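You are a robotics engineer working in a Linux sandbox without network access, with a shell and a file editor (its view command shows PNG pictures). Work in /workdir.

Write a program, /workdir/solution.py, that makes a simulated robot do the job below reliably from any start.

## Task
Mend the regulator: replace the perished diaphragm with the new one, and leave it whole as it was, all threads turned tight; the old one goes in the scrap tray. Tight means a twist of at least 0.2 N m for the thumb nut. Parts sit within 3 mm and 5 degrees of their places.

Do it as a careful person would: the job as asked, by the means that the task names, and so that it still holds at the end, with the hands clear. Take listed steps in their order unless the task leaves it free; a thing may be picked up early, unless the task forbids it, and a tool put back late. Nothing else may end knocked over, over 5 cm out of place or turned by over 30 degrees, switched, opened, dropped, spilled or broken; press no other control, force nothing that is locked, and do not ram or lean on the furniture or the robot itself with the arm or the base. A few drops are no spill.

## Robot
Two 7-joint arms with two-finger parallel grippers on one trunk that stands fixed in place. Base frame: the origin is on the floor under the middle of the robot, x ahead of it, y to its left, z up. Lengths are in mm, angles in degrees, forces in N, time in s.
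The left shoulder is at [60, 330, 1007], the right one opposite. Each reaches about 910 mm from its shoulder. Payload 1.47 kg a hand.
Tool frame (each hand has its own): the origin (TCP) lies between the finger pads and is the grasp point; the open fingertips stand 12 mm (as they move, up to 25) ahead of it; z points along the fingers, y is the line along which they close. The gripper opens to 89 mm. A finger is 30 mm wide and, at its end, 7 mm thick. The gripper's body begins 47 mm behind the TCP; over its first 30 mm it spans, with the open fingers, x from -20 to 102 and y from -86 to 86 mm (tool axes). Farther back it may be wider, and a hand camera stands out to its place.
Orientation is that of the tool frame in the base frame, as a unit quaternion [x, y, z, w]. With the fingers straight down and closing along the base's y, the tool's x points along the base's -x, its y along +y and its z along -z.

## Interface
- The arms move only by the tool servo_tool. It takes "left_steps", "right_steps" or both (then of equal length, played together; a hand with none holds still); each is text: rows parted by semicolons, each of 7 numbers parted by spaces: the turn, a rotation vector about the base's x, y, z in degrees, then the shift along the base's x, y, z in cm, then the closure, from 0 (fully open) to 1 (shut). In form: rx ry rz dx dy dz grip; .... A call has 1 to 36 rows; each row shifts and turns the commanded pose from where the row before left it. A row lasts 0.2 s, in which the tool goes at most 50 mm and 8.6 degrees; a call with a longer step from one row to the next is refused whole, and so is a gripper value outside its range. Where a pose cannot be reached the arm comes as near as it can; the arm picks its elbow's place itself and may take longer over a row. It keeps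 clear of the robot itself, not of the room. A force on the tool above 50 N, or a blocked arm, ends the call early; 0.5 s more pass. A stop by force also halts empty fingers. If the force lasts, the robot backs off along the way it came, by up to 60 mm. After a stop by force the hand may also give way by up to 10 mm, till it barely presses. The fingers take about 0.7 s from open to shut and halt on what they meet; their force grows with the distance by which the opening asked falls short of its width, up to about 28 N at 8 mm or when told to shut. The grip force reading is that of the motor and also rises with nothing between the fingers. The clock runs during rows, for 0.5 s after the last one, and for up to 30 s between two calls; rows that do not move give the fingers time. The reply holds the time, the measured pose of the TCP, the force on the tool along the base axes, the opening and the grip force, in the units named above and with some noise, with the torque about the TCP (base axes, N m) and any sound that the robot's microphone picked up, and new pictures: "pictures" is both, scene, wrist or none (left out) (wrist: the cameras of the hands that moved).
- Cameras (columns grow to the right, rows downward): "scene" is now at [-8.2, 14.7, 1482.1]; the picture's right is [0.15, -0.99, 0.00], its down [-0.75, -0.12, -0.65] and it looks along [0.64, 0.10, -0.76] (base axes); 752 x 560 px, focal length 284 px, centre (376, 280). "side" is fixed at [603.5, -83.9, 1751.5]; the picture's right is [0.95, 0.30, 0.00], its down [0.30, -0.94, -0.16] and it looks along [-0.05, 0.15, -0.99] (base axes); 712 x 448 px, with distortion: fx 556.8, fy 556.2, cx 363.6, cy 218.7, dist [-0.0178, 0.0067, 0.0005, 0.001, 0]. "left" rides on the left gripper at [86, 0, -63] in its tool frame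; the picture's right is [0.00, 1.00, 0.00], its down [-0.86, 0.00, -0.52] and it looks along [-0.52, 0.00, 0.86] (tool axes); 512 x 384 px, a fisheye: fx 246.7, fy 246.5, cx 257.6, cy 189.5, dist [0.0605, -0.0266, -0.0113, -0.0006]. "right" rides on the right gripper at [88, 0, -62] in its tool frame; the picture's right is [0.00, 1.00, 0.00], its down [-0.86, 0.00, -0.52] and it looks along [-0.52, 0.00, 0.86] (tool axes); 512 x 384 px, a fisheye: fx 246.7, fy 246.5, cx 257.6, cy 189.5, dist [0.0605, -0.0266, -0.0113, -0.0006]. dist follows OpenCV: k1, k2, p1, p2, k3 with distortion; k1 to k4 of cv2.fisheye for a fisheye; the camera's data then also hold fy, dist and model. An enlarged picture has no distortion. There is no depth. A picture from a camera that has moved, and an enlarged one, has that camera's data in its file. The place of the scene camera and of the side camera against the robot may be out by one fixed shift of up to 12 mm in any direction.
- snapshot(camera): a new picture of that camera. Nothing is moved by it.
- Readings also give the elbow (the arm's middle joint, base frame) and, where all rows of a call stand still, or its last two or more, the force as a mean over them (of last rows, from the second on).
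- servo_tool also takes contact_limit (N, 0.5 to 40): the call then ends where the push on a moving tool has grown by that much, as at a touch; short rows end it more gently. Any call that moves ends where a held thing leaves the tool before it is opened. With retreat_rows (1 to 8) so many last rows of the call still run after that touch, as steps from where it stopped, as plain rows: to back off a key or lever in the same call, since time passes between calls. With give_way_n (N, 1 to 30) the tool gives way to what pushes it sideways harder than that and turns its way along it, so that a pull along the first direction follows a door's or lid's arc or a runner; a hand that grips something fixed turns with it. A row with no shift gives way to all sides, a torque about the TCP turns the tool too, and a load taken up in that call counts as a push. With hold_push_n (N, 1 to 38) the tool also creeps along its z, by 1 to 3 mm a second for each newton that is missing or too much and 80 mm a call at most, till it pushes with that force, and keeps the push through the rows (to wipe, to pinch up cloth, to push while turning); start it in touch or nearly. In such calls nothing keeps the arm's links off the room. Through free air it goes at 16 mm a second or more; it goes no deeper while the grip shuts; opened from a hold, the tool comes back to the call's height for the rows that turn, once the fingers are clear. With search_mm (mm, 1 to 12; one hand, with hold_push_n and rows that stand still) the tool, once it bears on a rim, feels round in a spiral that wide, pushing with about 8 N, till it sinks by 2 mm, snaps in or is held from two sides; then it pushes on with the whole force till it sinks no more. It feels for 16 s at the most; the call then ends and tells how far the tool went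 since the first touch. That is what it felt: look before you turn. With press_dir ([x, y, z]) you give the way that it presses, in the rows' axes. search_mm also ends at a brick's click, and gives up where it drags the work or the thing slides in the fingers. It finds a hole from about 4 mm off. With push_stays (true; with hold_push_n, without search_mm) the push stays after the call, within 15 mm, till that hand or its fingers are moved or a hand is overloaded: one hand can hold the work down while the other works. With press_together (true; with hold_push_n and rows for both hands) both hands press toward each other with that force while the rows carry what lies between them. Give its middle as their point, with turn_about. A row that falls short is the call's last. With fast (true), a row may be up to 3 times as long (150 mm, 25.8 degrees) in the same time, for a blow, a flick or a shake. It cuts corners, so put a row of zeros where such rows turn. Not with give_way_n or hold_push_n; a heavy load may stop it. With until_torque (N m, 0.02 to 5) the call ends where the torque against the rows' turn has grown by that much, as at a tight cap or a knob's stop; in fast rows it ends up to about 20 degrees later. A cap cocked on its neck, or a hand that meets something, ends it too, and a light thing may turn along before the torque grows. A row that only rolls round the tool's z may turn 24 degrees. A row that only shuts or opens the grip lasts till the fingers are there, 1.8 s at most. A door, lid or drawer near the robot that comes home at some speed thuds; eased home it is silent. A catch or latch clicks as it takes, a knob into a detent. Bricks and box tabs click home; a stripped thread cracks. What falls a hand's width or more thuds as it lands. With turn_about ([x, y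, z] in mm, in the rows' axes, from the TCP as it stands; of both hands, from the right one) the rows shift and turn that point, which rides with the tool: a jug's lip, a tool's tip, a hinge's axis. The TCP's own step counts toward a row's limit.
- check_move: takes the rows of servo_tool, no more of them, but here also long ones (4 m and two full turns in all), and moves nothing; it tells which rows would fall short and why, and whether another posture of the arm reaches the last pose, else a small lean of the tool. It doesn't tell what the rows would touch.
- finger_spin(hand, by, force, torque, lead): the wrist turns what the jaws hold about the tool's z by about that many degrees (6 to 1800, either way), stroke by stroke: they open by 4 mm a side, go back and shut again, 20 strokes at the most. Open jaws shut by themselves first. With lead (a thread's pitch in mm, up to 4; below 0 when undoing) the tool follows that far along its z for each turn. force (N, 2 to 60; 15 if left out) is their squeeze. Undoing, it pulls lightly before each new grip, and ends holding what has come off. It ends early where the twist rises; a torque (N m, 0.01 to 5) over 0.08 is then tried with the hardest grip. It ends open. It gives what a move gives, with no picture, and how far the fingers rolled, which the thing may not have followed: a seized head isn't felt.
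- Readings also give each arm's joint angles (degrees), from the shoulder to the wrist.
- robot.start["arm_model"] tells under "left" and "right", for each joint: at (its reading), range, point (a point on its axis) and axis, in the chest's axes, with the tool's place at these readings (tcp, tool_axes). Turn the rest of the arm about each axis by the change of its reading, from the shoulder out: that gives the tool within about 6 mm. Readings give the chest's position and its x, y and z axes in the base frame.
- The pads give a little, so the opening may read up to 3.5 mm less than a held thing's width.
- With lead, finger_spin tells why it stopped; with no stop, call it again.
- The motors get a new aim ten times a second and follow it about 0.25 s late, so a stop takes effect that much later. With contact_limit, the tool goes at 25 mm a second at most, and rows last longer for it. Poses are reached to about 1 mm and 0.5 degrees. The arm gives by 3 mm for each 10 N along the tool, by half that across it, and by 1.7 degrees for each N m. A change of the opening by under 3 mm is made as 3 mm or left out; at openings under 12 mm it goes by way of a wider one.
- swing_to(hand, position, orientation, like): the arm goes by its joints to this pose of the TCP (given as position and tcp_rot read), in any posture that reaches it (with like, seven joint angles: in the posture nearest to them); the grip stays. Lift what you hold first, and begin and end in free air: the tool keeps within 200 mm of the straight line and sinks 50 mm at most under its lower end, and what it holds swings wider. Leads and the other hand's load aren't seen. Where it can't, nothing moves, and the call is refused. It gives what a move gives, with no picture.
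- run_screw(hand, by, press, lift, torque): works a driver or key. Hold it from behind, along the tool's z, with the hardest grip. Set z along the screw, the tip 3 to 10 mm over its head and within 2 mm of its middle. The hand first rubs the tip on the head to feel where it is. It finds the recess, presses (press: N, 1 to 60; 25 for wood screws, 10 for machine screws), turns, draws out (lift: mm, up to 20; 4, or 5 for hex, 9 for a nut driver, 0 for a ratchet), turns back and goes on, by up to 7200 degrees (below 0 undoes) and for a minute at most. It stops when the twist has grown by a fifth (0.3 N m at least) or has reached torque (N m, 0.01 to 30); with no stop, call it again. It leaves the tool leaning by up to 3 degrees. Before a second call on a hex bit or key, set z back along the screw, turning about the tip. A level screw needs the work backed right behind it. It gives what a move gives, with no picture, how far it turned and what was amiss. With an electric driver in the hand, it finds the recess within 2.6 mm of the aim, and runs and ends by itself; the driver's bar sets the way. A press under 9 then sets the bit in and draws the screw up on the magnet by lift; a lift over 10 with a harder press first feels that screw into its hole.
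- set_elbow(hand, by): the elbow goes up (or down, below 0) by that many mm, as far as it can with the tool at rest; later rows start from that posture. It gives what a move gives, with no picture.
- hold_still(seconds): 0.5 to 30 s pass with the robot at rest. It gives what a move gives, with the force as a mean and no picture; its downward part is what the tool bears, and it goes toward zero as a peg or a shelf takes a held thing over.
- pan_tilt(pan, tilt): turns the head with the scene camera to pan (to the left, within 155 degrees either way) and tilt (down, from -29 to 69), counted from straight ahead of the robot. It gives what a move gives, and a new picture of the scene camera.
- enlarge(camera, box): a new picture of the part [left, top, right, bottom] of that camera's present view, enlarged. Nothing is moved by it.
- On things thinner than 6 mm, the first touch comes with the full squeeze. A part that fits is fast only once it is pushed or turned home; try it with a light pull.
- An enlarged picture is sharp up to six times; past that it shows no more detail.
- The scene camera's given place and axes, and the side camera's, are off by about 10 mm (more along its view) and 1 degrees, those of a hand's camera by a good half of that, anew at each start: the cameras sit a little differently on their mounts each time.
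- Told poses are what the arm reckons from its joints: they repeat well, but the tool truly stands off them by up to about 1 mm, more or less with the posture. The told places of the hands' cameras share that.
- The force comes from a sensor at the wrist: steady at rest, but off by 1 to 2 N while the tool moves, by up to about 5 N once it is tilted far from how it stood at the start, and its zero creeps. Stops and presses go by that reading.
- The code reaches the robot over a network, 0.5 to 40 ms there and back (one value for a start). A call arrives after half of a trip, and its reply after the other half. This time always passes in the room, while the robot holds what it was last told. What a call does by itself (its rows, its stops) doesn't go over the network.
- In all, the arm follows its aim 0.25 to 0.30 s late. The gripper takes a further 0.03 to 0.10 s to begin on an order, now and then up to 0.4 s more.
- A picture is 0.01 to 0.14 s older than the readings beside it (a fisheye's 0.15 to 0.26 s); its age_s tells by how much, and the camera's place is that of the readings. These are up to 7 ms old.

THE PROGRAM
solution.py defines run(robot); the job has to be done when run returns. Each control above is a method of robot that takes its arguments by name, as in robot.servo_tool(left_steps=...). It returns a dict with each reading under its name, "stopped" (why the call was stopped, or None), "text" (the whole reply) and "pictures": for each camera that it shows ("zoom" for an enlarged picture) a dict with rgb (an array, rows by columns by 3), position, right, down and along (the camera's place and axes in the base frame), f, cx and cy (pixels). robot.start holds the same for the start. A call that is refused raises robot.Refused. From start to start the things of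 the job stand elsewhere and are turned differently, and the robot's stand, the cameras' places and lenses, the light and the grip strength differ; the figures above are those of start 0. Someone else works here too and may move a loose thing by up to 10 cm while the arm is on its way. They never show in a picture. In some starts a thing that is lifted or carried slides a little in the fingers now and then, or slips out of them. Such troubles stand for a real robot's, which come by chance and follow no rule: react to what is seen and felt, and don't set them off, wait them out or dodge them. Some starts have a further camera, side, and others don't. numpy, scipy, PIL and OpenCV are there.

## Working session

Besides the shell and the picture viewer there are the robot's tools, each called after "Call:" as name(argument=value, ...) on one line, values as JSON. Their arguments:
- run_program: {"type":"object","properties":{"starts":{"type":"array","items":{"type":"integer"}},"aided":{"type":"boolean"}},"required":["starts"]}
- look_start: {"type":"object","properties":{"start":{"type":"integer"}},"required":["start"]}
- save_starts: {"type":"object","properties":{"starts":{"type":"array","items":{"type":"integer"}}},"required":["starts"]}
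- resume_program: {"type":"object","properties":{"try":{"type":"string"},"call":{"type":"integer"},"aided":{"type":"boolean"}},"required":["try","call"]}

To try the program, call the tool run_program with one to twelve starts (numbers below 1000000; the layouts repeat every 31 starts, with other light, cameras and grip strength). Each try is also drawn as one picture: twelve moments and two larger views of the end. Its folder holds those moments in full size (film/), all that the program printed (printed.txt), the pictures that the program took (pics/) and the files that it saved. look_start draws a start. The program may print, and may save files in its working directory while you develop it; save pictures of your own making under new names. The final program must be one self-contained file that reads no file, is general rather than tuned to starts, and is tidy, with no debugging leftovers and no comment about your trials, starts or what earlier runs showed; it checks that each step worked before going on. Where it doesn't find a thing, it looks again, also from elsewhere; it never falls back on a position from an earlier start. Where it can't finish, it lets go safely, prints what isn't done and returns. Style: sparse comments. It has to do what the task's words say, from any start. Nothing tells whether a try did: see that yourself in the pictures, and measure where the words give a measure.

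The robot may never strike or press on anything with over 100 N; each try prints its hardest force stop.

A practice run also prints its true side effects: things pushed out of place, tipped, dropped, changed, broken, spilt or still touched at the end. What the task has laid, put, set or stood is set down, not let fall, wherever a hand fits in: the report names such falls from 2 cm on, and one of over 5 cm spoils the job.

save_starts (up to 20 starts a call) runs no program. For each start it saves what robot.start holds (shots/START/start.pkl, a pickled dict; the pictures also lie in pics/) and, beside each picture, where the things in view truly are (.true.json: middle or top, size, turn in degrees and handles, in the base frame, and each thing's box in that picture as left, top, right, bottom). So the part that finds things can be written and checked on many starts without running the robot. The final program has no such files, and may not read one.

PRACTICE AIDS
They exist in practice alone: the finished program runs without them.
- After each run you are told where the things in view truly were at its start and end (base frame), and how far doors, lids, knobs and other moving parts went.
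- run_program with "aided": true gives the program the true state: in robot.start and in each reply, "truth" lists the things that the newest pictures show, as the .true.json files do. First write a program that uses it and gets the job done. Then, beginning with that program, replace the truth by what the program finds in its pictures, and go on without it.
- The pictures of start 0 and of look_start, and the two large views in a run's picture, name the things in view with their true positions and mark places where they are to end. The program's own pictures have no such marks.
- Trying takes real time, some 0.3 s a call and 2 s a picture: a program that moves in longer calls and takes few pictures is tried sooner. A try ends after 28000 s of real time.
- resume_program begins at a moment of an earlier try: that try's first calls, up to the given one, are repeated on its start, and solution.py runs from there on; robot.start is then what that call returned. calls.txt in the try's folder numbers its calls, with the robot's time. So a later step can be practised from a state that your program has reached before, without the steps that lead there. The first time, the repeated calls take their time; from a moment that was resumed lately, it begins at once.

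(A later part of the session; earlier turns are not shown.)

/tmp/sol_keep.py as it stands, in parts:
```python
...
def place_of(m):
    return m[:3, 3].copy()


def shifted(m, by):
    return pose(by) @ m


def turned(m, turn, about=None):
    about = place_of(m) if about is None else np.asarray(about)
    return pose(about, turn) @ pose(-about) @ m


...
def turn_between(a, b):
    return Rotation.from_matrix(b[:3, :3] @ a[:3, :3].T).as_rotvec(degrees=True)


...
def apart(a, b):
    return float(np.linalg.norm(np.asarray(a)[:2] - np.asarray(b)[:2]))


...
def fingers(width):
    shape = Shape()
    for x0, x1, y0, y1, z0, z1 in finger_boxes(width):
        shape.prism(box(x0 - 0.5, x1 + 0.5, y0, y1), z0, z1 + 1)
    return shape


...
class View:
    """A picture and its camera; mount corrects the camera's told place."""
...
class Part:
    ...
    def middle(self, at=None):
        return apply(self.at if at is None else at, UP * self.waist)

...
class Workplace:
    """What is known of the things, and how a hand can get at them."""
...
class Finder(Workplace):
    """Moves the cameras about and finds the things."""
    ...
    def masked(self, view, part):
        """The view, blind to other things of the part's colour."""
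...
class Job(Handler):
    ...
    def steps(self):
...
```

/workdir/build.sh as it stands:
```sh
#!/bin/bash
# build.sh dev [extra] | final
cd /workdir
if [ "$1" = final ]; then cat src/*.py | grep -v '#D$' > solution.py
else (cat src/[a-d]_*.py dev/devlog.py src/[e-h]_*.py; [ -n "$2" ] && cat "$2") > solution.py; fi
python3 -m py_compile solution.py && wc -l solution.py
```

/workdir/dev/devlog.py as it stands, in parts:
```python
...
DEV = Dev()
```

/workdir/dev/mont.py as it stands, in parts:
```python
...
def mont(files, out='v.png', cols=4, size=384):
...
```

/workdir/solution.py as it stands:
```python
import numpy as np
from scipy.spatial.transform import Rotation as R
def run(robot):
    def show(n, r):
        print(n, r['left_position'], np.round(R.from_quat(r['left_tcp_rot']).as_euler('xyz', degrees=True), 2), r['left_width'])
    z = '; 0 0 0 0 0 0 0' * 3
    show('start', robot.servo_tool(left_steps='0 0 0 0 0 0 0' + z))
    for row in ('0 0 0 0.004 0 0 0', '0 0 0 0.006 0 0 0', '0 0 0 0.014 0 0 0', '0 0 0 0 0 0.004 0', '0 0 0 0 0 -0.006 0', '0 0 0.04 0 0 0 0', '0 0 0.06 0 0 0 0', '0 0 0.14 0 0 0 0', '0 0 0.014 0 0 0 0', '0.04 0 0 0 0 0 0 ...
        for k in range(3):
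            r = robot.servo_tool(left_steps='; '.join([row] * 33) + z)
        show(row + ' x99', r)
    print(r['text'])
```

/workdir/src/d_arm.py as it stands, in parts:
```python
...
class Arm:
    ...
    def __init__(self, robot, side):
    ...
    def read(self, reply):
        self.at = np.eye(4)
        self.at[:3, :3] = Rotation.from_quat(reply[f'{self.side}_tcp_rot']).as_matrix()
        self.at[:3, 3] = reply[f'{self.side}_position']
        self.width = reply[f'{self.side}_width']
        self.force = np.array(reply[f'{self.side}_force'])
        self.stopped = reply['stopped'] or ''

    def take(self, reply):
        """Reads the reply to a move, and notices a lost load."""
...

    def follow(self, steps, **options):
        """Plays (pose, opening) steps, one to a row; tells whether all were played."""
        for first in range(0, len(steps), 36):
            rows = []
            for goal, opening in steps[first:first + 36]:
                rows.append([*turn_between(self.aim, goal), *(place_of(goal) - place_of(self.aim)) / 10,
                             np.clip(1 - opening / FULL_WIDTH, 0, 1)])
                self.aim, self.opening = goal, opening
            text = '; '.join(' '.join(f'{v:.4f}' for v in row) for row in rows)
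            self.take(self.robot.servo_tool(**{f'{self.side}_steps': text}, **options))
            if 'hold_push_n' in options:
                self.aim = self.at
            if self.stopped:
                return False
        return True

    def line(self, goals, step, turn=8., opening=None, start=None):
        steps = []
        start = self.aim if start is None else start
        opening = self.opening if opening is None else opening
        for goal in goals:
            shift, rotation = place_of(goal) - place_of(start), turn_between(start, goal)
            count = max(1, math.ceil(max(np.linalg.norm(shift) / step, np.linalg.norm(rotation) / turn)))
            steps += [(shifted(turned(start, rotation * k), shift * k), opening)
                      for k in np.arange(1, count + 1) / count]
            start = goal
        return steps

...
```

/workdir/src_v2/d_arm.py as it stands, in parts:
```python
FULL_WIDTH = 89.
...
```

```bash
cd /workdir; python3 - <<'EOF'
import re
p='src/d_arm.py'; s=open(p).read()
old=s[s.index("    def follow(self"):s.index("    def line(self")]
new='''    def follow(self, steps, **options):
        """Plays (pose, opening) steps, one to a row; tells whether all were played."""
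        for first in range(0, len(steps), 36):
            rows = []
            for goal, self.opening in steps[first:first + 36]:
                # The robot keeps two decimals of a row, so the aim is tracked with just those.
                row = np.round([*turn_between(self.aim, goal), *(place_of(goal) - place_of(self.aim)) / 10,
                                np.clip(1 - self.opening / FULL_WIDTH, 0, 1)], 2)
                self.aim = shifted(turned(self.aim, row[:3]), 10 * row[3:6])
                rows.append(' '.join(f'{value:.2f}' for value in row))
            self.take(self.robot.servo_tool(**{f'{self.side}_steps': '; '.join(rows)}, **options))
            if 'hold_push_n' in options:
                self.aim = self.at
            if self.stopped:
                return False
        return True

'''
open(p,'w').write(s.replace(old,new))
EOF
./build.sh dev; ls runs/018_*/case_* | wc -l
cat > dev/cases.py <<'EOF'
import glob, pickle, sys, os
import numpy as np, cv2
G={'__name__':'sol'}
exec(open('/workdir/solution.py').read(), G); globals().update(G)
DEV.log=lambda *a: None
def load(f):
    c=pickle.load(open(f,'rb'))
    job=Finder.__new__(Finder); Workplace.__init__(job)
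    job.seat=c['seat']
    for p,(at,astray) in zip(job.things,c['things']): p.at,p.astray=at,astray
    part=job.things[c['part']]
    views=[]
    for meta,pic in c['views']:
        v=View({**pic,'rgb':cv2.imdecode(pic['rgb'],1)},meta['mount']); v.fingers.add(fingers(meta['width']),meta['tool'])
        v.meta=meta; views.append(job.masked(v,part))
    key={'old diaphragm':'perished'}.get(part.name,part.name.split()[0])
    ts=[]
    for v in views:
        t=v.meta['truth']; t=t['things'] if isinstance(t,dict) else t
        ts+=[x for x in t if key in x['name'] and 'centre' in x]
    return job,part,c['rough'],views,ts
def nearest(ts,p):
    return min(ts,key=lambda t:np.linalg.norm(np.array(t['centre'])-p)) if ts else None
if __name__=='sol':
  pass
EOF
cat > dev/c1.py <<'EOF'
exec(open('/workdir/dev/cases.py').read())
for f in sorted(glob.glob('runs/018_*/case_*')):
    job,part,rough,views,ts=load(f)
    t=nearest(ts,part.middle(rough))
    print(f[5:],part.name,place_of(rough).round(0),t and (t['centre'],t['tilt'],round(apart(t['centre'],place_of(rough)))))
EOF
python3 dev/c1.py | awk '{print}' | cut -c1-150 | grep -v 'nut' ; python3 dev/c1.py | grep nut | wc -l
```

```text
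1485 solution.py
147
018_start10/case_042.pkl scrap tray [651. 255. 741.] ([655.0, 250.0, 754.0], 0, 6)
018_start10/case_052.pkl new diaphragm [742. -83. 741.] ([748.0, -90.0, 751.0], 0, 9)
018_start10/case_489.pkl new diaphragm [747. -88. 741.] ([748.0, -90.0, 751.0], 0, 2)
018_start10/case_502.pkl new diaphragm [747. -88. 741.] ([748.0, -90.0, 751.0], 0, 2)
018_start10/case_515.pkl new diaphragm [747. -88. 741.] ([748.0, -90.0, 751.0], 0, 3)
018_start10/case_528.pkl new diaphragm [747. -88. 741.] ([748.0, -90.0, 751.0], 0, 2)
018_start10/case_541.pkl new diaphragm [747. -88. 741.] ([748.0, -90.0, 751.0], 0, 2)
018_start10/case_554.pkl new diaphragm [747. -88. 741.] ([748.0, -90.0, 751.0], 0, 2)
018_start15/case_042.pkl scrap tray [650. 201. 740.] ([655.0, 200.0, 754.0], 0, 5)
018_start15/case_052.pkl new diaphragm [ 622. -420.  740.] ([601.0, -419.0, 751.0], 0, 21)
018_start15/case_333.pkl new diaphragm [ 599. -418.  740.] ([601.0, -419.0, 751.0], 0, 2)
018_start15/case_358.pkl new diaphragm [ 621. -285.  740.] ([623.0, -287.0, 751.0], 0, 3)
018_start15/case_383.pkl new diaphragm [ 569. -230.  740.] ([574.0, -234.0, 752.0], 138, 6)
018_start2/case_042.pkl scrap tray [616. 165. 739.] ([655.0, 150.0, 754.0], 0, 42)
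018_start2/case_052.pkl new diaphragm [ 769. -100.  739.] ([744.0, -109.0, 751.0], 0, 27)
018_start2/case_541.pkl new diaphragm [ 742. -115.  739.] ([744.0, -116.0, 751.0], 0, 3)
018_start2/case_561.pkl new diaphragm [ 646. -235.  739.] ([647.0, -237.0, 751.0], 0, 2)
018_start2/case_581.pkl new diaphragm [ 559. -338.  739.] ([558.0, -338.0, 751.0], 180, 1)
018_start2/case_601.pkl new diaphragm [ 554. -499.  739.] ([556.0, -491.0, 752.0], 138, 8)
018_start2/case_621.pkl new diaphragm [ 554. -479.  739.] ([555.0, -481.0, 751.0], 0, 2)
018_start2/case_637.pkl new diaphragm [ 554. -479.  739.] ([555.0, -481.0, 751.0], 0, 2)
018_start2/case_654.pkl new diaphragm [ 523. -449.  739.] ([523.0, -452.0, 751.0], 0, 3)
018_start2/case_667.pkl new diaphragm [ 523. -450.  739.] ([523.0, -452.0, 751.0], 0, 2)
018_start2/case_687.pkl new diaphragm [ 560. -318.  739.] ([558.0, -323.0, 752.0], 138, 5)
018_start2/case_707.pkl new diaphragm [ 560. -426.  739.] ([561.0, -428.0, 751.0], 0, 2)
018_start2/case_727.pkl new diaphragm [ 539. -317.  739.] ([537.0, -317.0, 751.0], 180, 2)
018_start2/case_747.pkl new diaphragm [ 540. -468.  739.] ([546.0, -465.0, 752.0], 138, 7)
018_start2/case_769.pkl new diaphragm [ 564. -402.  739.] ([566.0, -403.0, 751.0], 0, 2)
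018_start2/case_789.pkl new diaphragm [ 618. -434.  739.] ([614.0, -437.0, 752.0], 138, 5)
018_start2/case_809.pkl new diaphragm [ 559. -357.  739.] ([560.0, -358.0, 751.0], 0, 2)
018_start2/case_822.pkl new diaphragm [ 560. -356.  739.] ([560.0, -358.0, 751.0], 0, 2)
018_start2/case_842.pkl new diaphragm [ 558. -414.  739.] ([559.0, -419.0, 752.0], 138, 6)
018_start2/case_862.pkl new diaphragm [ 535. -322.  739.] ([536.0, -324.0, 751.0], 0, 3)
018_start6/case_042.pkl scrap tray [650. 301. 740.] ([655.0, 300.0, 754.0], 0, 5)
018_start6/case_052.pkl new diaphragm [556.  21. 740.] ([532.0, 21.0, 751.0], 0, 24)
018_start6/case_299.pkl new diaphragm [533.  20. 740.] ([532.0, 21.0, 751.0], 0, 1)
018_start6/case_317.pkl new diaphragm [755. 175. 740.] ([750.0, 177.0, 752.0], 138, 5)
018_start6/case_337.pkl new diaphragm [551. 232. 740.] ([554.0, 226.0, 752.0], 138, 7)
018_start6/case_357.pkl new diaphragm [572. 188. 740.] ([571.0, 189.0, 751.0], 0, 2)
018_start6/case_370.pkl new diaphragm [647. 205. 740.] ([648.0, 206.0, 751.0], 0, 2)
018_start6/case_386.pkl new diaphragm [649. 205. 740.] ([648.0, 206.0, 751.0], 0, 1)
018_start6/case_399.pkl new diaphragm [648. 205. 740.] ([648.0, 206.0, 751.0], 0, 1)
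018_start6/case_415.pkl new diaphragm [650. 205. 740.] ([649.0, 206.0, 751.0], 0, 1)
104
```

```bash
cd /workdir; cat > dev/c2.py <<'EOF'
exec(open('/workdir/dev/cases.py').read())
sys.path.insert(0,'dev'); from mont import mont
ims=[]
for n in sys.argv[1:]:
    job,part,rough,views,ts=load(glob.glob('runs/'+n.replace(':','/case_')+'.pkl')[0])
    ims+=[v.rgb[...,::-1].copy() for v in views]
mont(ims,cols=4,size=330)
EOF
python3 dev/c2.py 018_start2:052 018_start2:581 018_start2:601 018_start2:101 018_start2:181 018_start10:116
```

```text
(no output)
```

View /workdir/v.png

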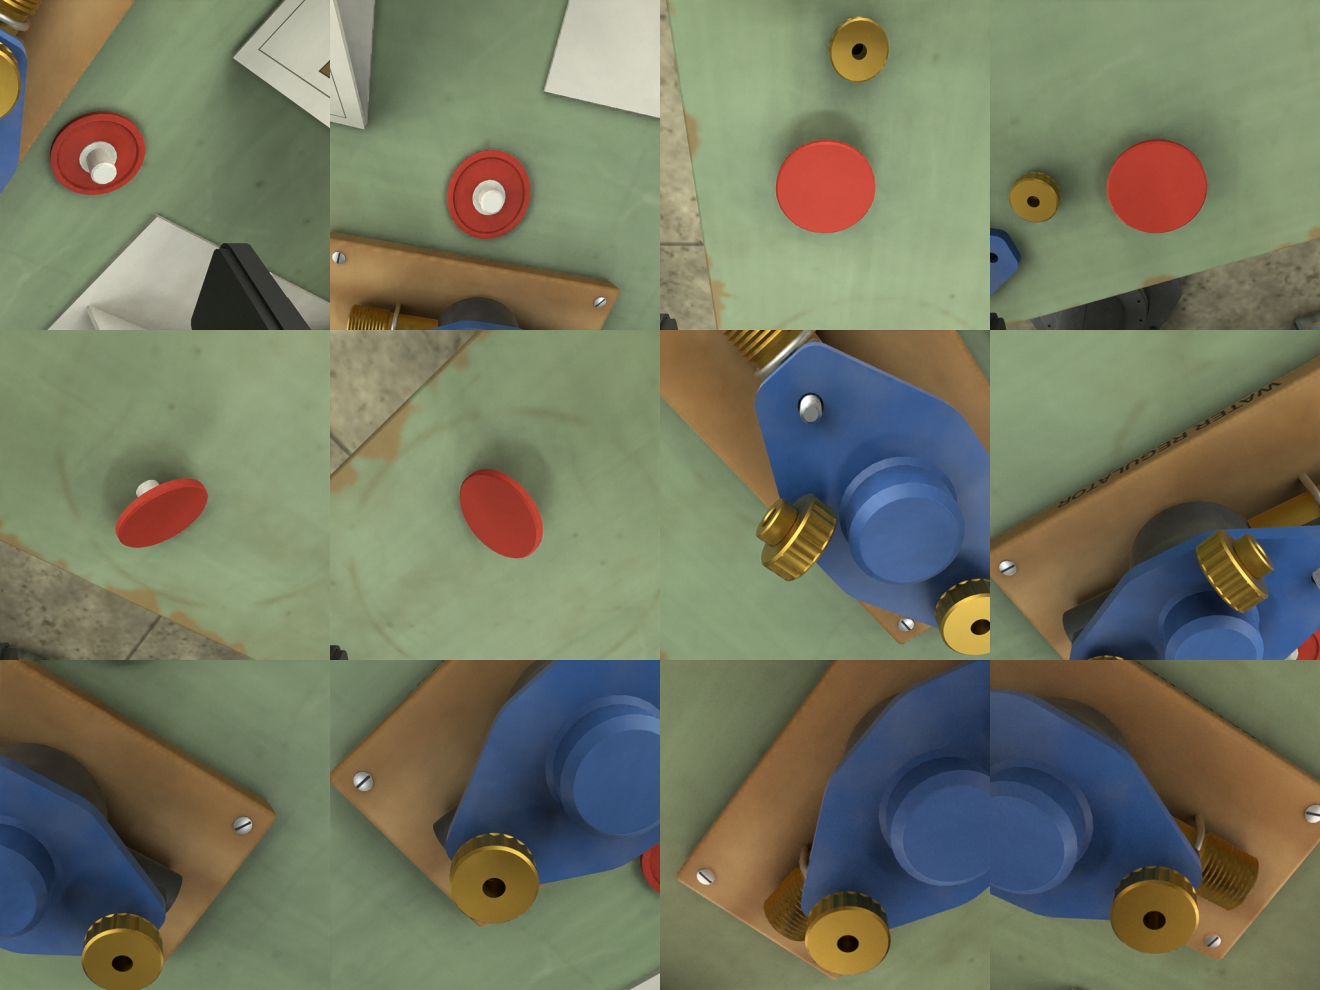

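```bash
cd /workdir; grep -v 'stroke\|force on the tool changed\|hypoth' runs/018_start15/log.txt | tail -42 | cut -c1-330; grep -h 'meet\|stretched\|limit' runs/018_start{2,6,10}/log.txt | cut -c1-300 | head -20
```

```text
  689 #277 == taking off the cover
  700 #283 pick cover right [654.1 -69.6 835.1] y-89 lean -0 roll 0 (np.int64(34), np.True_, np.float64(0.04710663660303922))
  704 #285   see cover [654.7 -68.2 799.8] y91.4 t0.0 0.77 1.0 | err [-0.3  0.8 -0.2] true yaw -90.0 tilt 0
  708 #288   in hand cover [-0.35 -0.06 35.47] tilt [0.1 0.4] yaw -0.3 w46.0 [0.71] | err [-0.   0.3 -0.7] true yaw -90.0 tilt 0
  708 #288 home cover [655.  -68.8 799.3] y91.2 t0.0
  718 #293 set down cover [ 549.5 -134.2  775.1] y-88.6 t0.1 w34.5 f[-0.5, -0.8, 0.0] tq[0.1, -0.11, 0.01] True -0.3
  722 #296   see cover [ 549.4 -134.5  739.7] y91.2 t0.0 0.85 1.0 | err [-0.6  0.5 -0.3] true yaw -90.0 tilt 0
  722 #296 == measuring the recess
  722 #296 == scrapping the old diaphragm
  722 #296 pick old diaphragm left [654.1 -69.6 828.7] y91 lean -0 roll 0 (np.int64(12), np.True_, np.float64(0.04710663660303993))
  732 #302   see old diaphragm [655.8 -69.5 794.7] y90.9 t0.0 0.93 0.95 | err [ 0.8  0.5 -0.3] true yaw -90.0 tilt 0
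  735 #305   in hand old diaphragm [ 0.36  0.06 34.58] tilt [-0.  -0.1] yaw 0.1 w23.7 [0.85] | err [ 0.7  0.3 -0.5] true yaw -90.0 tilt 0
  735 #305 home old diaphragm [655.7 -69.7 794.5] y90.9 t0.0
  743 #310   see scrap tray [655.5 200.1 739.1] y-0.4 t0.0 0.77 1.0 | err [ 0.5  0.1 -0.9] true yaw -90.0 tilt 0
  750 #313 set down old diaphragm [656.  200.2 777.6] y90.0 t0.0 w11.2 f[0.0, 0.6, 0.3] tq[-0.1, -0.05, 0.0] True -0.1
  753 #316   see old diaphragm [656.7 199.6 743.6] y90.9 t0.0 0.98 0.82 | err [ 0.7  0.6 -0.4] true yaw -91.0 tilt 0
  753 #316 == fitting the new diaphragm
  768 #322 pick new diaphragm right [ 602.2 -432.5  770. ] y-81 lean 49 roll 0 (np.int64(51), np.False_, np.float64(206.43732839881744))
  772 #324   see new diaphragm [ 600.4 -418.5  759.2] y114.1 t178.5 0.35 1.0 | err [-0.5  0.2 -2.8] true yaw -113.0 tilt 0
  772 #324 TROUBLE the new diaphragm is no longer where it was
  786 #333   examine new diaphragm [ 600.3 -418.7  744.6] y30.0 t179.4 0.86 | err [ -0.7   0.2 -17.4] true yaw -113.0 tilt 0
  800 #335 pick new diaphragm right [ 601.8 -432.6  769.6] y-84 lean 50 roll -0 (np.int64(51), np.False_, np.float64(206.56629481041665))
  805 #337   see new diaphragm [ 601.3 -418.8  759.3] y35.6 t179.4 0.37 1.0 | err [ 0.2  0.1 -2.7] true yaw -113.0 tilt 0
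  817 #342     reply: right hand out of reach, approached as far as the arm can: row 25 (row 25: the arm would meet the other arm; short by 25.0 mm and 4.0 degrees)
  817 #342 TROUBLE the right arm fell short of its goal
  819 #343 TROUBLE the right arm fell short of its goal
  832 #349 set down new diaphragm [ 584.9 -250.9  781.5] y-44.9 t35.3 w42.0 f[0.5, -0.8, 0.2] tq[0.06, 0.04, 0.03] True 1.4
  846 #358   examine new diaphragm [ 622.2 -286.1  744.2] y149.9 t178.6 0.84 | err [ -0.6   0.7 -17.8] true yaw -70.0 tilt 0
  856 #360 pick new diaphragm right [ 621.1 -299.9  769.8] y-94 lean 49 roll 1 (np.int64(51), np.False_, np.float64(206.69647524565357))
  861 #362   see new diaphragm [ 622.5 -286.4  759.3] y131.2 t178.6 0.36 1.0 | err [-0.3  0.4 -2.7] true yaw -70.0 tilt 0
  872 #367     reply: right hand out of reach, approached as far as the arm can: row 19 (row 19: the arm would meet the other arm; short by 20.0 mm and 5.0 degrees)
  872 #367 TROUBLE the right arm fell short of its goal
  874 #368 TROUBLE the right arm fell short of its goal
  886 #374 set down new diaphragm [ 585.2 -251.1  781.7] y-45.2 t35.0 w42.4 f[0.5, -0.4, 0.2] tq[0.04, 0.04, 0.03] True 1.9
  900 #383   examine new diaphragm [ 568.9 -226.8  760.2] y116.7 t138.7 0.95 | err [-1.1  1.1 -0.1] true yaw 103.0 tilt 138
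  908 #385 pick new diaphragm right [ 577.5 -239.9  769.3] y-57 lean 49 roll 0 (np.int64(51), np.False_, np.float64(147.41091991349668))
  911 #387   see new diaphragm [ 569.5 -225.9  760.2] y123.4 t138.7 0.92 1.0 | err [-0.5  2.  -0.1] true yaw 103.0 tilt 138
  922 #392     reply: right hand out of reach, approached as far as the arm can: row 17 (row 17: the arm would meet the other arm; short by 16.0 mm and 4.0 degrees)
  922 #392 TROUBLE the right arm fell short of its goal
  924 #393 TROUBLE the right arm fell short of its goal
  936 #399 set down new diaphragm [ 581.2 -251.4  776.6] y-44.9 t35.1 w43.2 f[0.6, -1.1, 0.3] tq[0.13, 0.06, 0.06] True -0.2
  944 #404 end; max left elbow y 354.0
```

```bash
cd /workdir; grep -v 'stroke\|force on the tool changed\|hypoth' runs/018_start2/log.txt | awk -F'#' '{split($2,a," "); if (a[1]>=520) print}' | cut -c1-200 | head -90
```

```text
 1161 #520   see old diaphragm [657.1 149.6 743. ] y89.6 t0.0 0.96 0.95 | err [ 1.1  0.6 -1. ] true yaw -89.0 tilt 0
 1161 #520 == fitting the new diaphragm
 1175 #526 pick new diaphragm right [ 735.6 -108.4  769.8] y-179 lean 30 roll 1 (np.int64(51), np.False_, np.float64(241.04588060435523))
 1182 #528   see new diaphragm [ 742.3 -107.9  759.5] y60.5 t179.0 0.38 1.0 | err [-1.7  0.9 -2.5] true yaw -40.0 tilt 0
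 1189 #532 TROUBLE the new diaphragm slipped out of the fingers
 1203 #541   examine new diaphragm [ 743.1 -115.8  743.9] y180.0 t179.6 0.97 | err [ -1.    0.1 -18.1] true yaw -41.0 tilt 0
 1213 #543 pick new diaphragm right [ 736.  -115.8  769.8] y-179 lean 30 roll 0 (np.int64(51), np.False_, np.float64(241.50421495322604))
 1219 #545   see new diaphragm [ 742.3 -115.1  759.2] y60.9 t179.6 0.38 1.0 | err [-1.7  0.8 -2.8] true yaw -41.0 tilt 0
 1235 #552 set down new diaphragm [ 664.9 -272.5  782.6] y119.8 t35.2 w41.2 f[0.1, 0.2, 1.4] tq[-0.11, -0.04, 0.01] True 8.5
 1252 #561   examine new diaphragm [ 646.3 -236.5  744.6] y59.9 t179.8 0.86 | err [ -0.7   0.6 -17.4] true yaw -107.0 tilt 0
 1259 #563 pick new diaphragm right [ 647.6 -250.4  769. ] y-85 lean 50 roll -0 (np.int64(51), np.False_, np.float64(213.00391278914486))
 1264 #565   see new diaphragm [ 646.2 -237.2  757.7] y-54.8 t179.8 0.38 1.0 | err [-0.8 -0.1 -4.3] true yaw -107.0 tilt 0
 1279 #572 set down new diaphragm [ 559.7 -351.   781.1] y-90.2 t35.1 w42.4 f[-0.3, -0.1, 0.2] tq[0.01, -0.02, 0.01] True 1.3
 1292 #581   examine new diaphragm [ 558.  -336.5  761.5] y90.0 t179.4 0.84 | err [-0.1  1.4 -0.5] true yaw 115.0 tilt 180
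 1304 #583 pick new diaphragm right [ 557.7 -350.4  769.3] y-91 lean 49 roll -0 (np.int64(51), np.False_, np.float64(206.04765494106573))
 1309 #585   see new diaphragm [ 557.7 -337.   761.6] y73.9 t179.4 1.0 1.0 | err [-0.4  0.9 -0.4] true yaw 115.0 tilt 180
 1325 #592 set down new diaphragm [ 559.7 -442.3  779.3] y-90.1 t35.1 w42.8 f[0.2, -0.3, 0.4] tq[0.05, 0.0, 0.01] True -0.5
 1340 #601   examine new diaphragm [ 552.8 -497.4  759.8] y-116.3 t138.2 0.79 | err [-0.8  0.5 -0.4] true yaw 124.0 tilt 138
 1345 #603 pick new diaphragm right [ 557.3 -484.8  771.1] y-110 lean -38 roll 0 (np.int64(51), np.False_, np.float64(145.05540370721235))
 1349 #605   see new diaphragm [ 553.  -497.1  760.2] y-109.9 t138.2 0.8 0.83 | err [-0.5  0.8  0. ] true yaw 124.0 tilt 138
 1366 #612 set down new diaphragm [ 554.3 -485.7  767.1] y-89.6 t55.1 w42.8 f[0.0, 0.6, 1.0] tq[-0.15, -0.02, 0.0] True -2.3
 1379 #621   examine new diaphragm [ 554.3 -480.1  744.2] y119.9 t178.9 0.85 | err [ -0.7   0.7 -17.8] true yaw -131.0 tilt 0
 1390 #623 pick new diaphragm right [ 554.8 -494.   769.4] y-88 lean 49 roll 0 (np.int64(51), np.False_, np.float64(205.90306022299933))
 1394 #625   see new diaphragm [ 554.2 -481.1  758.2] y92.4 t178.9 0.36 1.0 | err [-0.8 -0.3 -3.8] true yaw -131.0 tilt 0
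 1398 #628 TROUBLE the new diaphragm is not between the fingers
 1414 #637   examine new diaphragm [ 553.8 -479.8  744.4] y149.9 t179.5 0.86 | err [ -1.1   1.1 -17.6] true yaw -132.0 tilt 0
 1423 #639 pick new diaphragm right [ 548.6 -492.8  769.2] y-112 lean 50 roll 0 (np.int64(51), np.False_, np.float64(207.27316955047843))
 1428 #641   see new diaphragm [ 553.4 -480.3  758.3] y113.1 t179.5 0.37 1.0 | err [-1.6  0.6 -3.7] true yaw -132.0 tilt 0
 1439 #646     reply: heard: thud | stopped in row 17 (right hand): the held thing left the tool; the commanded pose is now the measured one
 1439 #646 TROUBLE the new diaphragm slipped out of the fingers
 1451 #654   examine new diaphragm [ 522.7 -450.9  744.6] y89.9 t178.9 0.86 | err [ -0.4   0.9 -17.4] true yaw -38.0 tilt 0
 1462 #656 pick new diaphragm right [ 522.5 -464.7  769.4] y-91 lean 49 roll -0 (np.int64(51), np.False_, np.float64(206.03036845118027))
 1467 #658   see new diaphragm [ 522.4 -451.8  758.6] y74.1 t178.9 0.34 1.0 | err [-0.6  0.  -3.4] true yaw -38.0 tilt 0
 1467 #658 TROUBLE the new diaphragm is no longer where it was
 1482 #667   examine new diaphragm [ 522.8 -451.2  744.7] y89.9 t179.1 0.87 | err [ -0.3   0.7 -17.3] true yaw -38.0 tilt 0
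 1491 #669 pick new diaphragm right [ 521.6 -465.   769.4] y-95 lean 49 roll -0 (np.int64(51), np.False_, np.float64(206.2436272149433))
 1496 #671   see new diaphragm [ 522.5 -451.7  757.3] y69.9 t179.1 0.38 1.0 | err [-0.5  0.2 -4.7] true yaw -38.0 tilt 0
 1512 #678 set down new diaphragm [ 550.2 -346.4  781.7] y-90.0 t35.2 w42.0 f[-0.1, 0.3, 0.7] tq[0.01, -0.01, 0.0] True 1.9
 1525 #687   examine new diaphragm [ 559.5 -315.9  759.5] y74.0 t138.1 0.85 | err [-1.   0.2 -0.7] true yaw 17.0 tilt 138
 1531 #689 pick new diaphragm right [ 554.1 -330.5  769. ] y-110 lean 48 roll 0 (np.int64(51), np.False_, np.float64(146.63068925935033))
 1536 #691   see new diaphragm [ 559.2 -315.8  760.4] y69.8 t138.1 0.92 1.0 | err [-1.3  0.3  0.2] true yaw 17.0 tilt 138
 1553 #698 set down new diaphragm [ 559.5 -432.4  776.4] y-89.9 t34.8 w42.8 f[-0.4, 0.2, 0.6] tq[0.02, -0.06, 0.04] True -0.1
 1567 #707   examine new diaphragm [ 559.8 -427.   744.6] y90.0 t178.8 0.89 | err [ -1.2   0.8 -17.4] true yaw -48.0 tilt 0
 1576 #709 pick new diaphragm right [ 558.  -440.7  769.5] y-97 lean 49 roll 0 (np.int64(51), np.False_, np.float64(206.1300271746171))
 1580 #711   see new diaphragm [ 559.6 -427.6  757. ] y82.7 t178.8 0.38 1.0 | err [-1.4  0.2 -5. ] true yaw -48.0 tilt 0
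 1596 #718 set down new diaphragm [ 539.8 -331.8  781.9] y-89.9 t34.8 w42.4 f[-0.3, 0.2, 0.9] tq[0.04, -0.05, 0.04] True 2.1
 1610 #727   examine new diaphragm [ 537.  -316.3  761.5] y30.0 t179.6 0.84 | err [-0.   0.6 -0.5] true yaw 49.0 tilt 180
 1622 #729 pick new diaphragm right [ 536.5 -330.3  769.1] y-92 lean 50 roll -0 (np.int64(51), np.False_, np.float64(206.35612020790154))
 1627 #731   see new diaphragm [ 536.7 -316.3  761.6] y12.6 t179.6 1.0 1.0 | err [-0.4  0.7 -0.4] true yaw 49.0 tilt 180
 1643 #738 set down new diaphragm [ 559.5 -422.3  780. ] y-90.1 t35.0 w43.2 f[-0.2, 0.1, 0.7] tq[0.03, -0.04, 0.03] True 0.2
 1658 #747   examine new diaphragm [ 537.7 -465.   759.8] y-179.8 t138.9 0.74 | err [-1.2  0.9 -0.4] true yaw 28.0 tilt 138
 1663 #749 pick new diaphragm right [ 551.  -463.3  771.1] y-173 lean -39 roll 0 (np.int64(51), np.False_, np.float64(153.7758527927273))
 1669 #751   see new diaphragm [ 539.6 -464.8  761.1] y-172.6 t138.9 0.84 0.83 | err [0.7 1.1 0.8] true yaw 28.0 tilt 138
 1687 #758 set down new diaphragm [ 564.3 -406.4  765.8] y-90.0 t55.0 w42.8 f[0.0, 0.4, 1.8] tq[-0.21, -0.01, 0.04] True -3.6
 1689 #760 TROUBLE the new diaphragm cannot be got hold of
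 1703 #769   examine new diaphragm [ 564.9 -402.3  743.9] y60.0 t178.8 0.83 | err [ -1.2   0.5 -18.1] true yaw -98.0 tilt 0
 1714 #771 pick new diaphragm right [ 563.9 -416.1  769.4] y-94 lean 49 roll -1 (np.int64(51), np.False_, np.float64(206.43085591579188))
 1719 #773   see new diaphragm [ 564.6 -402.9  758.5] y55.6 t178.8 0.36 1.0 | err [-1.6 -0.1 -3.5] true yaw -98.0 tilt 0
 1735 #780 set down new diaphragm [ 610.1 -456.7  782.3] y-90.2 t35.2 w41.6 f[0.1, 0.1, 0.8] tq[0.06, 0.0, 0.02] True 2.5
 1749 #789   examine new diaphragm [ 619.2 -431.9  760.3] y31.9 t137.7 0.88 | err [-0.8  0.8  0.2] true yaw 71.0 tilt 138
 1753 #791 pick new diaphragm right [ 605.  -442.1  766.5] y-144 lean 58 roll 0 (np.int64(51), np.False_, np.float64(138.67680476056404))
 1759 #793   see new diaphragm [ 619.2 -431.8  760.5] y35.7 t137.7 0.86 1.0 | err [-0.8  0.9  0.4] true yaw 71.0 tilt 138
 1776 #800 set down new diaphragm [ 559.6 -357.5  774.5] y-90.0 t35.2 w42.8 f[0.1, 0.0, 0.9] tq[0.09, -0.01, 0.01] True 0.6
 1788 #809   examine new diaphragm [ 559.6 -356.8  744.2] y89.8 t178.8 0.86 | err [ -0.6   1.  -17.8] true yaw -120.0 tilt 0
 1800 #811 pick new diaphragm right [ 558.9 -370.6  769.4] y-93 lean 49 roll -1 (np.int64(51), np.False_, np.float64(206.3759543861836))
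 1805 #813   see new diaphragm [ 559.6 -357.6  758.4] y56.9 t178.8 0.34 1.0 | err [-0.5  0.2 -3.6] true yaw -120.0 tilt 0
 1805 #813 TROUBLE the new diaphragm is no longer where it was
 1820 #822   examine new diaphragm [ 559.8 -356.7  744.4] y30.1 t178.6 0.86 | err [ -0.3   1.1 -17.6] true yaw -120.0 tilt 0
 1831 #824 pick new diaphragm right [ 559.9 -370.6  769.4] y-90 lean 49 roll -1 (np.int64(51), np.False_, np.float64(206.50475015805623))
 1836 #826   see new diaphragm [ 560.2 -357.2  756.1] y44.7 t178.6 0.39 1.0 | err [ 0.   0.6 -5.9] true yaw -120.0 tilt 0
 1851 #833 set down new diaphragm [ 559.4 -441.8  781. ] y-89.7 t35.0 w42.4 f[-0.1, -0.5, 1.1] tq[0.14, -0.05, 0.04] True 1.2
 1864 #842   examine new diaphragm [ 557.  -410.5  760. ] y135.1 t138.5 0.85 | err [-1.   1.3 -0.3] true yaw 118.0 tilt 138
 1873 #844 pick new diaphragm right [ 559.3 -426.   768.9] y-82 lean 48 roll 0 (np.int64(51), np.False_, np.float64(146.11089884014675))
 1877 #846   see new diaphragm [ 556.7 -410.2  759.9] y98.4 t138.5 0.92 1.0 | err [-1.2  1.6 -0.3] true yaw 118.0 tilt 138
 1893 #853 set down new diaphragm [ 536.9 -327.9  776. ] y-75.0 t34.9 w43.2 f[-0.2, -0.1, 0.6] tq[0.06, -0.01, 0.02] True -0.5
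 1908 #862   examine new diaphragm [ 535.1 -322.7  744.4] y150.0 t179.2 0.87 | err [ -0.8   1.2 -17.6] true yaw -91.0 tilt 0
 1916 #864 pick new diaphragm right [ 535.7 -336.6  769.3] y-87 lean 49 roll 1 (np.int64(51), np.False_, np.float64(206.4346845276625))
 1920 #866   see new diaphragm [ 534.9 -323.6  758.5] y137.8 t179.2 0.38 1.0 | err [-1.   0.3 -3.5] true yaw -91.0 tilt 0
 1930 #871     reply: heard: thud | stopped in row 16 (right hand): the held thing left the tool; the commanded pose is now the measured one
 1930 #871 TROUBLE the new diaphragm slipped out of the fingers
 1936 #875 end; max left elbow y 350.0
```

```bash
cd /workdir; python3 - <<'EOF'
import pickle,glob,numpy as np
np.set_printoptions(suppress=True,precision=1,linewidth=200)
for s in range(16):
    d=pickle.load(open(f'shots/{s}/start.pkl','rb'))
    print(s,d['left_position'],d['right_position'],d['left_elbow'],d['right_elbow'],d['left_joint angles'],d['right_joint angles'],d.get('chest position'))
for n in (342,343,367,392):
    s=pickle.load(open(f'runs/018_start15/state_{n}.pkl','rb'))
    for a in s['arms']: print(n,a['side'],a['at'][:3,3],a['at'][:3,2].round(2),a['aim'][:3,3])
d=pickle.load(open('shots/0/start.pkl','rb'))
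for side in ('left','right'):
    m=d['arm_model'][side]
    print({k:v for k,v in m.items()} if isinstance(m,dict) else m)
EOF
```

```text
0 [354.4, 165.0, 1109.6] [342.6, -189.1, 1118.3] [28.0, 429.9, 1284.9] [29.8, -461.1, 1271.9] [61.0, -29.7, -22.9, 118.6, -11.1, 89.0, -139.1] [67.1, -35.6, -26.8, 119.5, -15.2, 93.0, -136.2] [-0.1, -0.0, 1007.0]
1 [448.0, 292.5, 1016.0] [373.8, -114.8, 1081.2] [41.0, 417.1, 1290.9] [43.0, -382.0, 1299.9] [54.1, -23.7, -41.6, 125.7, -16.2, 73.1, -160.2] [55.4, -19.9, -17.2, 117.1, -5.8, 82.0, -140.1] [0.0, -0.0, 1006.7]
2 [435.7, 156.1, 1047.6] [448.0, -212.7, 1080.2] [55.2, 350.0, 1304.0] [136.0, -489.0, 1247.1] [40.1, -13.1, -13.6, 117.1, -3.2, 75.7, -152.4] [100.9, -40.8, -58.9, 110.7, -34.0, 92.8, -132.3] [-0.0, 0.0, 1007.0]
3 [356.6, 162.8, 1095.8] [380.9, -94.0, 1062.5] [28.9, 429.1, 1286.1] [43.9, -357.1, 1303.1] [61.1, -29.4, -23.3, 120.7, -11.2, 86.8, -138.8] [45.6, -15.9, -8.1, 117.5, -2.1, 78.2, -141.4] [-0.1, 0.0, 1006.9]
4 [441.4, 138.7, 1024.9] [362.2, -148.2, 1084.2] [65.9, 339.8, 1304.0] [32.1, -414.9, 1291.2] [40.3, -10.2, -12.6, 118.1, -2.3, 72.0, -151.4] [59.1, -26.5, -21.6, 121.0, -9.5, 84.0, -139.4] [-0.0, -0.1, 1006.9]
5 [429.8, 171.2, 1052.2] [421.4, -191.4, 1057.5] [45.9, 359.2, 1302.9] [82.0, -449.8, 1279.0] [39.6, -15.5, -14.3, 118.4, -3.9, 76.7, -153.3] [81.8, -29.9, -47.8, 119.4, -21.9, 82.2, -138.8] [0.0, 0.1, 1007.1]
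6 [339.8, 195.0, 1115.6] [372.8, -120.2, 1110.0] [14.0, 454.0, 1274.1] [45.9, -386.9, 1299.1] [60.6, -35.4, -23.1, 120.9, -13.2, 92.1, -139.1] [58.6, -20.5, -19.7, 112.6, -6.8, 86.9, -139.5] [0.1, 0.1, 1007.0]
7 [358.6, 156.8, 1097.6] [418.8, -196.9, 1085.4] [31.0, 423.8, 1288.0] [79.2, -449.0, 1279.0] [61.0, -28.3, -23.0, 119.7, -10.7, 86.8, -138.9] [81.1, -29.9, -46.0, 115.2, -21.1, 86.8, -139.5] [-0.1, 0.2, 1006.8]
8 [423.8, 185.5, 1027.5] [414.4, -205.2, 1082.7] [38.0, 366.1, 1301.9] [75.0, -458.1, 1274.9] [38.9, -17.5, -15.1, 124.1, -4.7, 72.8, -154.2] [79.9, -31.8, -45.2, 116.9, -22.0, 86.9, -139.4] [-0.1, 0.2, 1006.8]
9 [381.1, 89.5, 1100.7] [432.0, -287.4, 1031.6] [51.0, 356.0, 1303.0] [40.9, -459.9, 1274.0] [49.4, -14.9, -10.6, 110.2, -2.7, 84.6, -140.7] [64.9, -32.1, -46.5, 125.4, -23.1, 78.8, -152.1] [0.1, 0.1, 1007.0]
10 [358.5, 157.2, 1091.2] [367.7, -135.9, 1109.9] [32.2, 425.9, 1287.0] [37.1, -398.7, 1295.9] [61.4, -28.7, -23.5, 120.9, -11.0, 85.8, -138.6] [57.7, -23.2, -19.7, 114.7, -7.5, 87.3, -140.0] [0.1, 0.1, 1007.1]
11 [426.2, 178.8, 1062.4] [408.5, -217.2, 1030.9] [40.9, 362.0, 1302.0] [70.0, -477.0, 1266.1] [39.2, -16.6, -14.4, 117.7, -4.1, 78.5, -154.0] [78.9, -35.7, -47.3, 126.6, -25.8, 80.4, -137.8] [-0.2, -0.1, 1007.1]
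12 [440.3, 142.5, 1031.9] [370.3, -127.6, 1091.4] [64.0, 342.1, 1303.8] [41.9, -398.0, 1295.9] [40.3, -10.9, -12.9, 117.7, -2.5, 73.0, -151.6] [59.8, -22.5, -21.1, 117.0, -8.0, 84.2, -139.0] [-0.0, 0.0, 1007.2]
13 [363.0, 147.5, 1106.2] [445.0, -241.9, 1084.4] [35.9, 412.9, 1292.1] [122.9, -502.8, 1241.1] [60.4, -25.9, -22.1, 116.8, -9.5, 87.6, -139.2] [96.3, -43.1, -56.6, 111.7, -34.9, 94.6, -134.6] [0.1, -0.1, 1006.9]
14 [367.2, 135.1, 1096.9] [415.4, -206.0, 1041.6] [40.9, 406.1, 1293.9] [75.9, -464.1, 1272.1] [61.1, -24.1, -22.3, 117.1, -9.0, 85.5, -138.7] [80.1, -33.0, -47.6, 123.5, -24.0, 80.9, -138.2] [-0.1, -0.2, 1007.0]
15 [433.2, 162.9, 1057.9] [404.8, -223.8, 1060.6] [50.9, 353.9, 1303.9] [64.9, -478.0, 1264.9] [39.9, -14.1, -13.9, 116.3, -3.4, 77.5, -152.9] [77.5, -36.3, -44.6, 122.8, -24.7, 85.3, -138.8] [0.0, 0.1, 1007.0]
342 left [ 433.3  162.9 1058.5] [-0. -0. -1.] [ 433.2  162.9 1057.9]
342 right [552.1   7.5 914.4] [ 0.1 -0.4 -0.9] [545.9  57.5 815.2]
343 left [ 433.3  162.9 1058.5] [-0. -0. -1.] [ 433.2  162.9 1057.9]
343 right [ 552.2    7.9 1029.7] [ 0.1 -0.4 -0.9] [545.9  57.5 929.7]
367 left [ 433.3  162.9 1058.5] [-0. -0. -1.] [ 433.2  162.9 1057.9]
367 right [555.5  15.1 914.8] [ 0.1 -0.4 -0.9] [545.9  57.5 815.2]
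392 left [ 433.3  162.9 1058.5] [-0. -0. -1.] [ 433.2  162.9 1057.9]
392 right [549.2  17.6 915. ] [ 0.1 -0.4 -0.9] [546.   57.2 811.9]
{'at': [61.04, -29.71, -22.92, 118.63, -11.06, 88.97, -139.09], 'range': [[-175.0, 175.0], [-116.0, 118.0], [-175.0, 175.0], [-3.0, 181.0], [-175.0, 175.0], [-95.0, 178.0], [-175.0, 175.0]], 'point': [[60.0, 330.0, 0.0], [60.0, 330.0, 0.0], [-10.3, 457.1, 254.5], [27.9, 430.2, 278.4], [296.9, 215.8, 349.2], [296.9, 215.8, 349.2], [354.3, 165.7, 252.4]], 'axis': [[0.0, 0.0, -1.0], [0.8749, 0.4842, 0.0], [0.24, -0.4336, -0.8685], [0.6421, 0.7419, -0.193], [-0.7541, 0.6566, 0.0154], [0.6567, 0.7542, -0.0013], [-0.0011, 0.0026, 1.0]], 'slides': [False, False, False, False, False, False, False], 'tcp': [354.5, 165.3, 102.6], 'tool_axes': [[-1.0, 0.0023, -0.0011], [0.0023, 1.0, -0.0026], [0.0011, -0.0026, -1.0]]}
{'at': [67.08, -35.63, -26.83, 119.47, -15.25, 93.04, -136.15], 'range': [[-175.0, 175.0], [-116.0, 118.0], [-175.0, 175.0], [-3.0, 181.0], [-175.0, 175.0], [-95.0, 178.0], [-175.0, 175.0]], 'point': [[60.0, -330.0, 0.0], [60.0, -330.0, 0.0], [-6.5, -487.2, 238.2], [30.2, -461.4, 265.4], [287.9, -241.6, 358.2], [287.9, -241.6, 358.2], [342.6, -188.9, 261.1]], 'axis': [[0.0, 0.0, 1.0], [-0.9211, 0.3894, 0.0], [-0.2268, -0.5365, 0.8128], [-0.679, 0.6854, 0.2629], [0.7195, 0.6925, 0.0527], [-0.6935, 0.7204, 0.0003], [-0.0004, 0.0001, -1.0]], 'slides': [False, False, False, False, False, False, False], 'tcp': [342.6, -188.9, 111.3], 'tool_axes': [[-1.0, -0.0011, 0.0004], [-0.0011, 1.0, 0.0001], [-0.0004, 0.0001, -1.0]]}
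```

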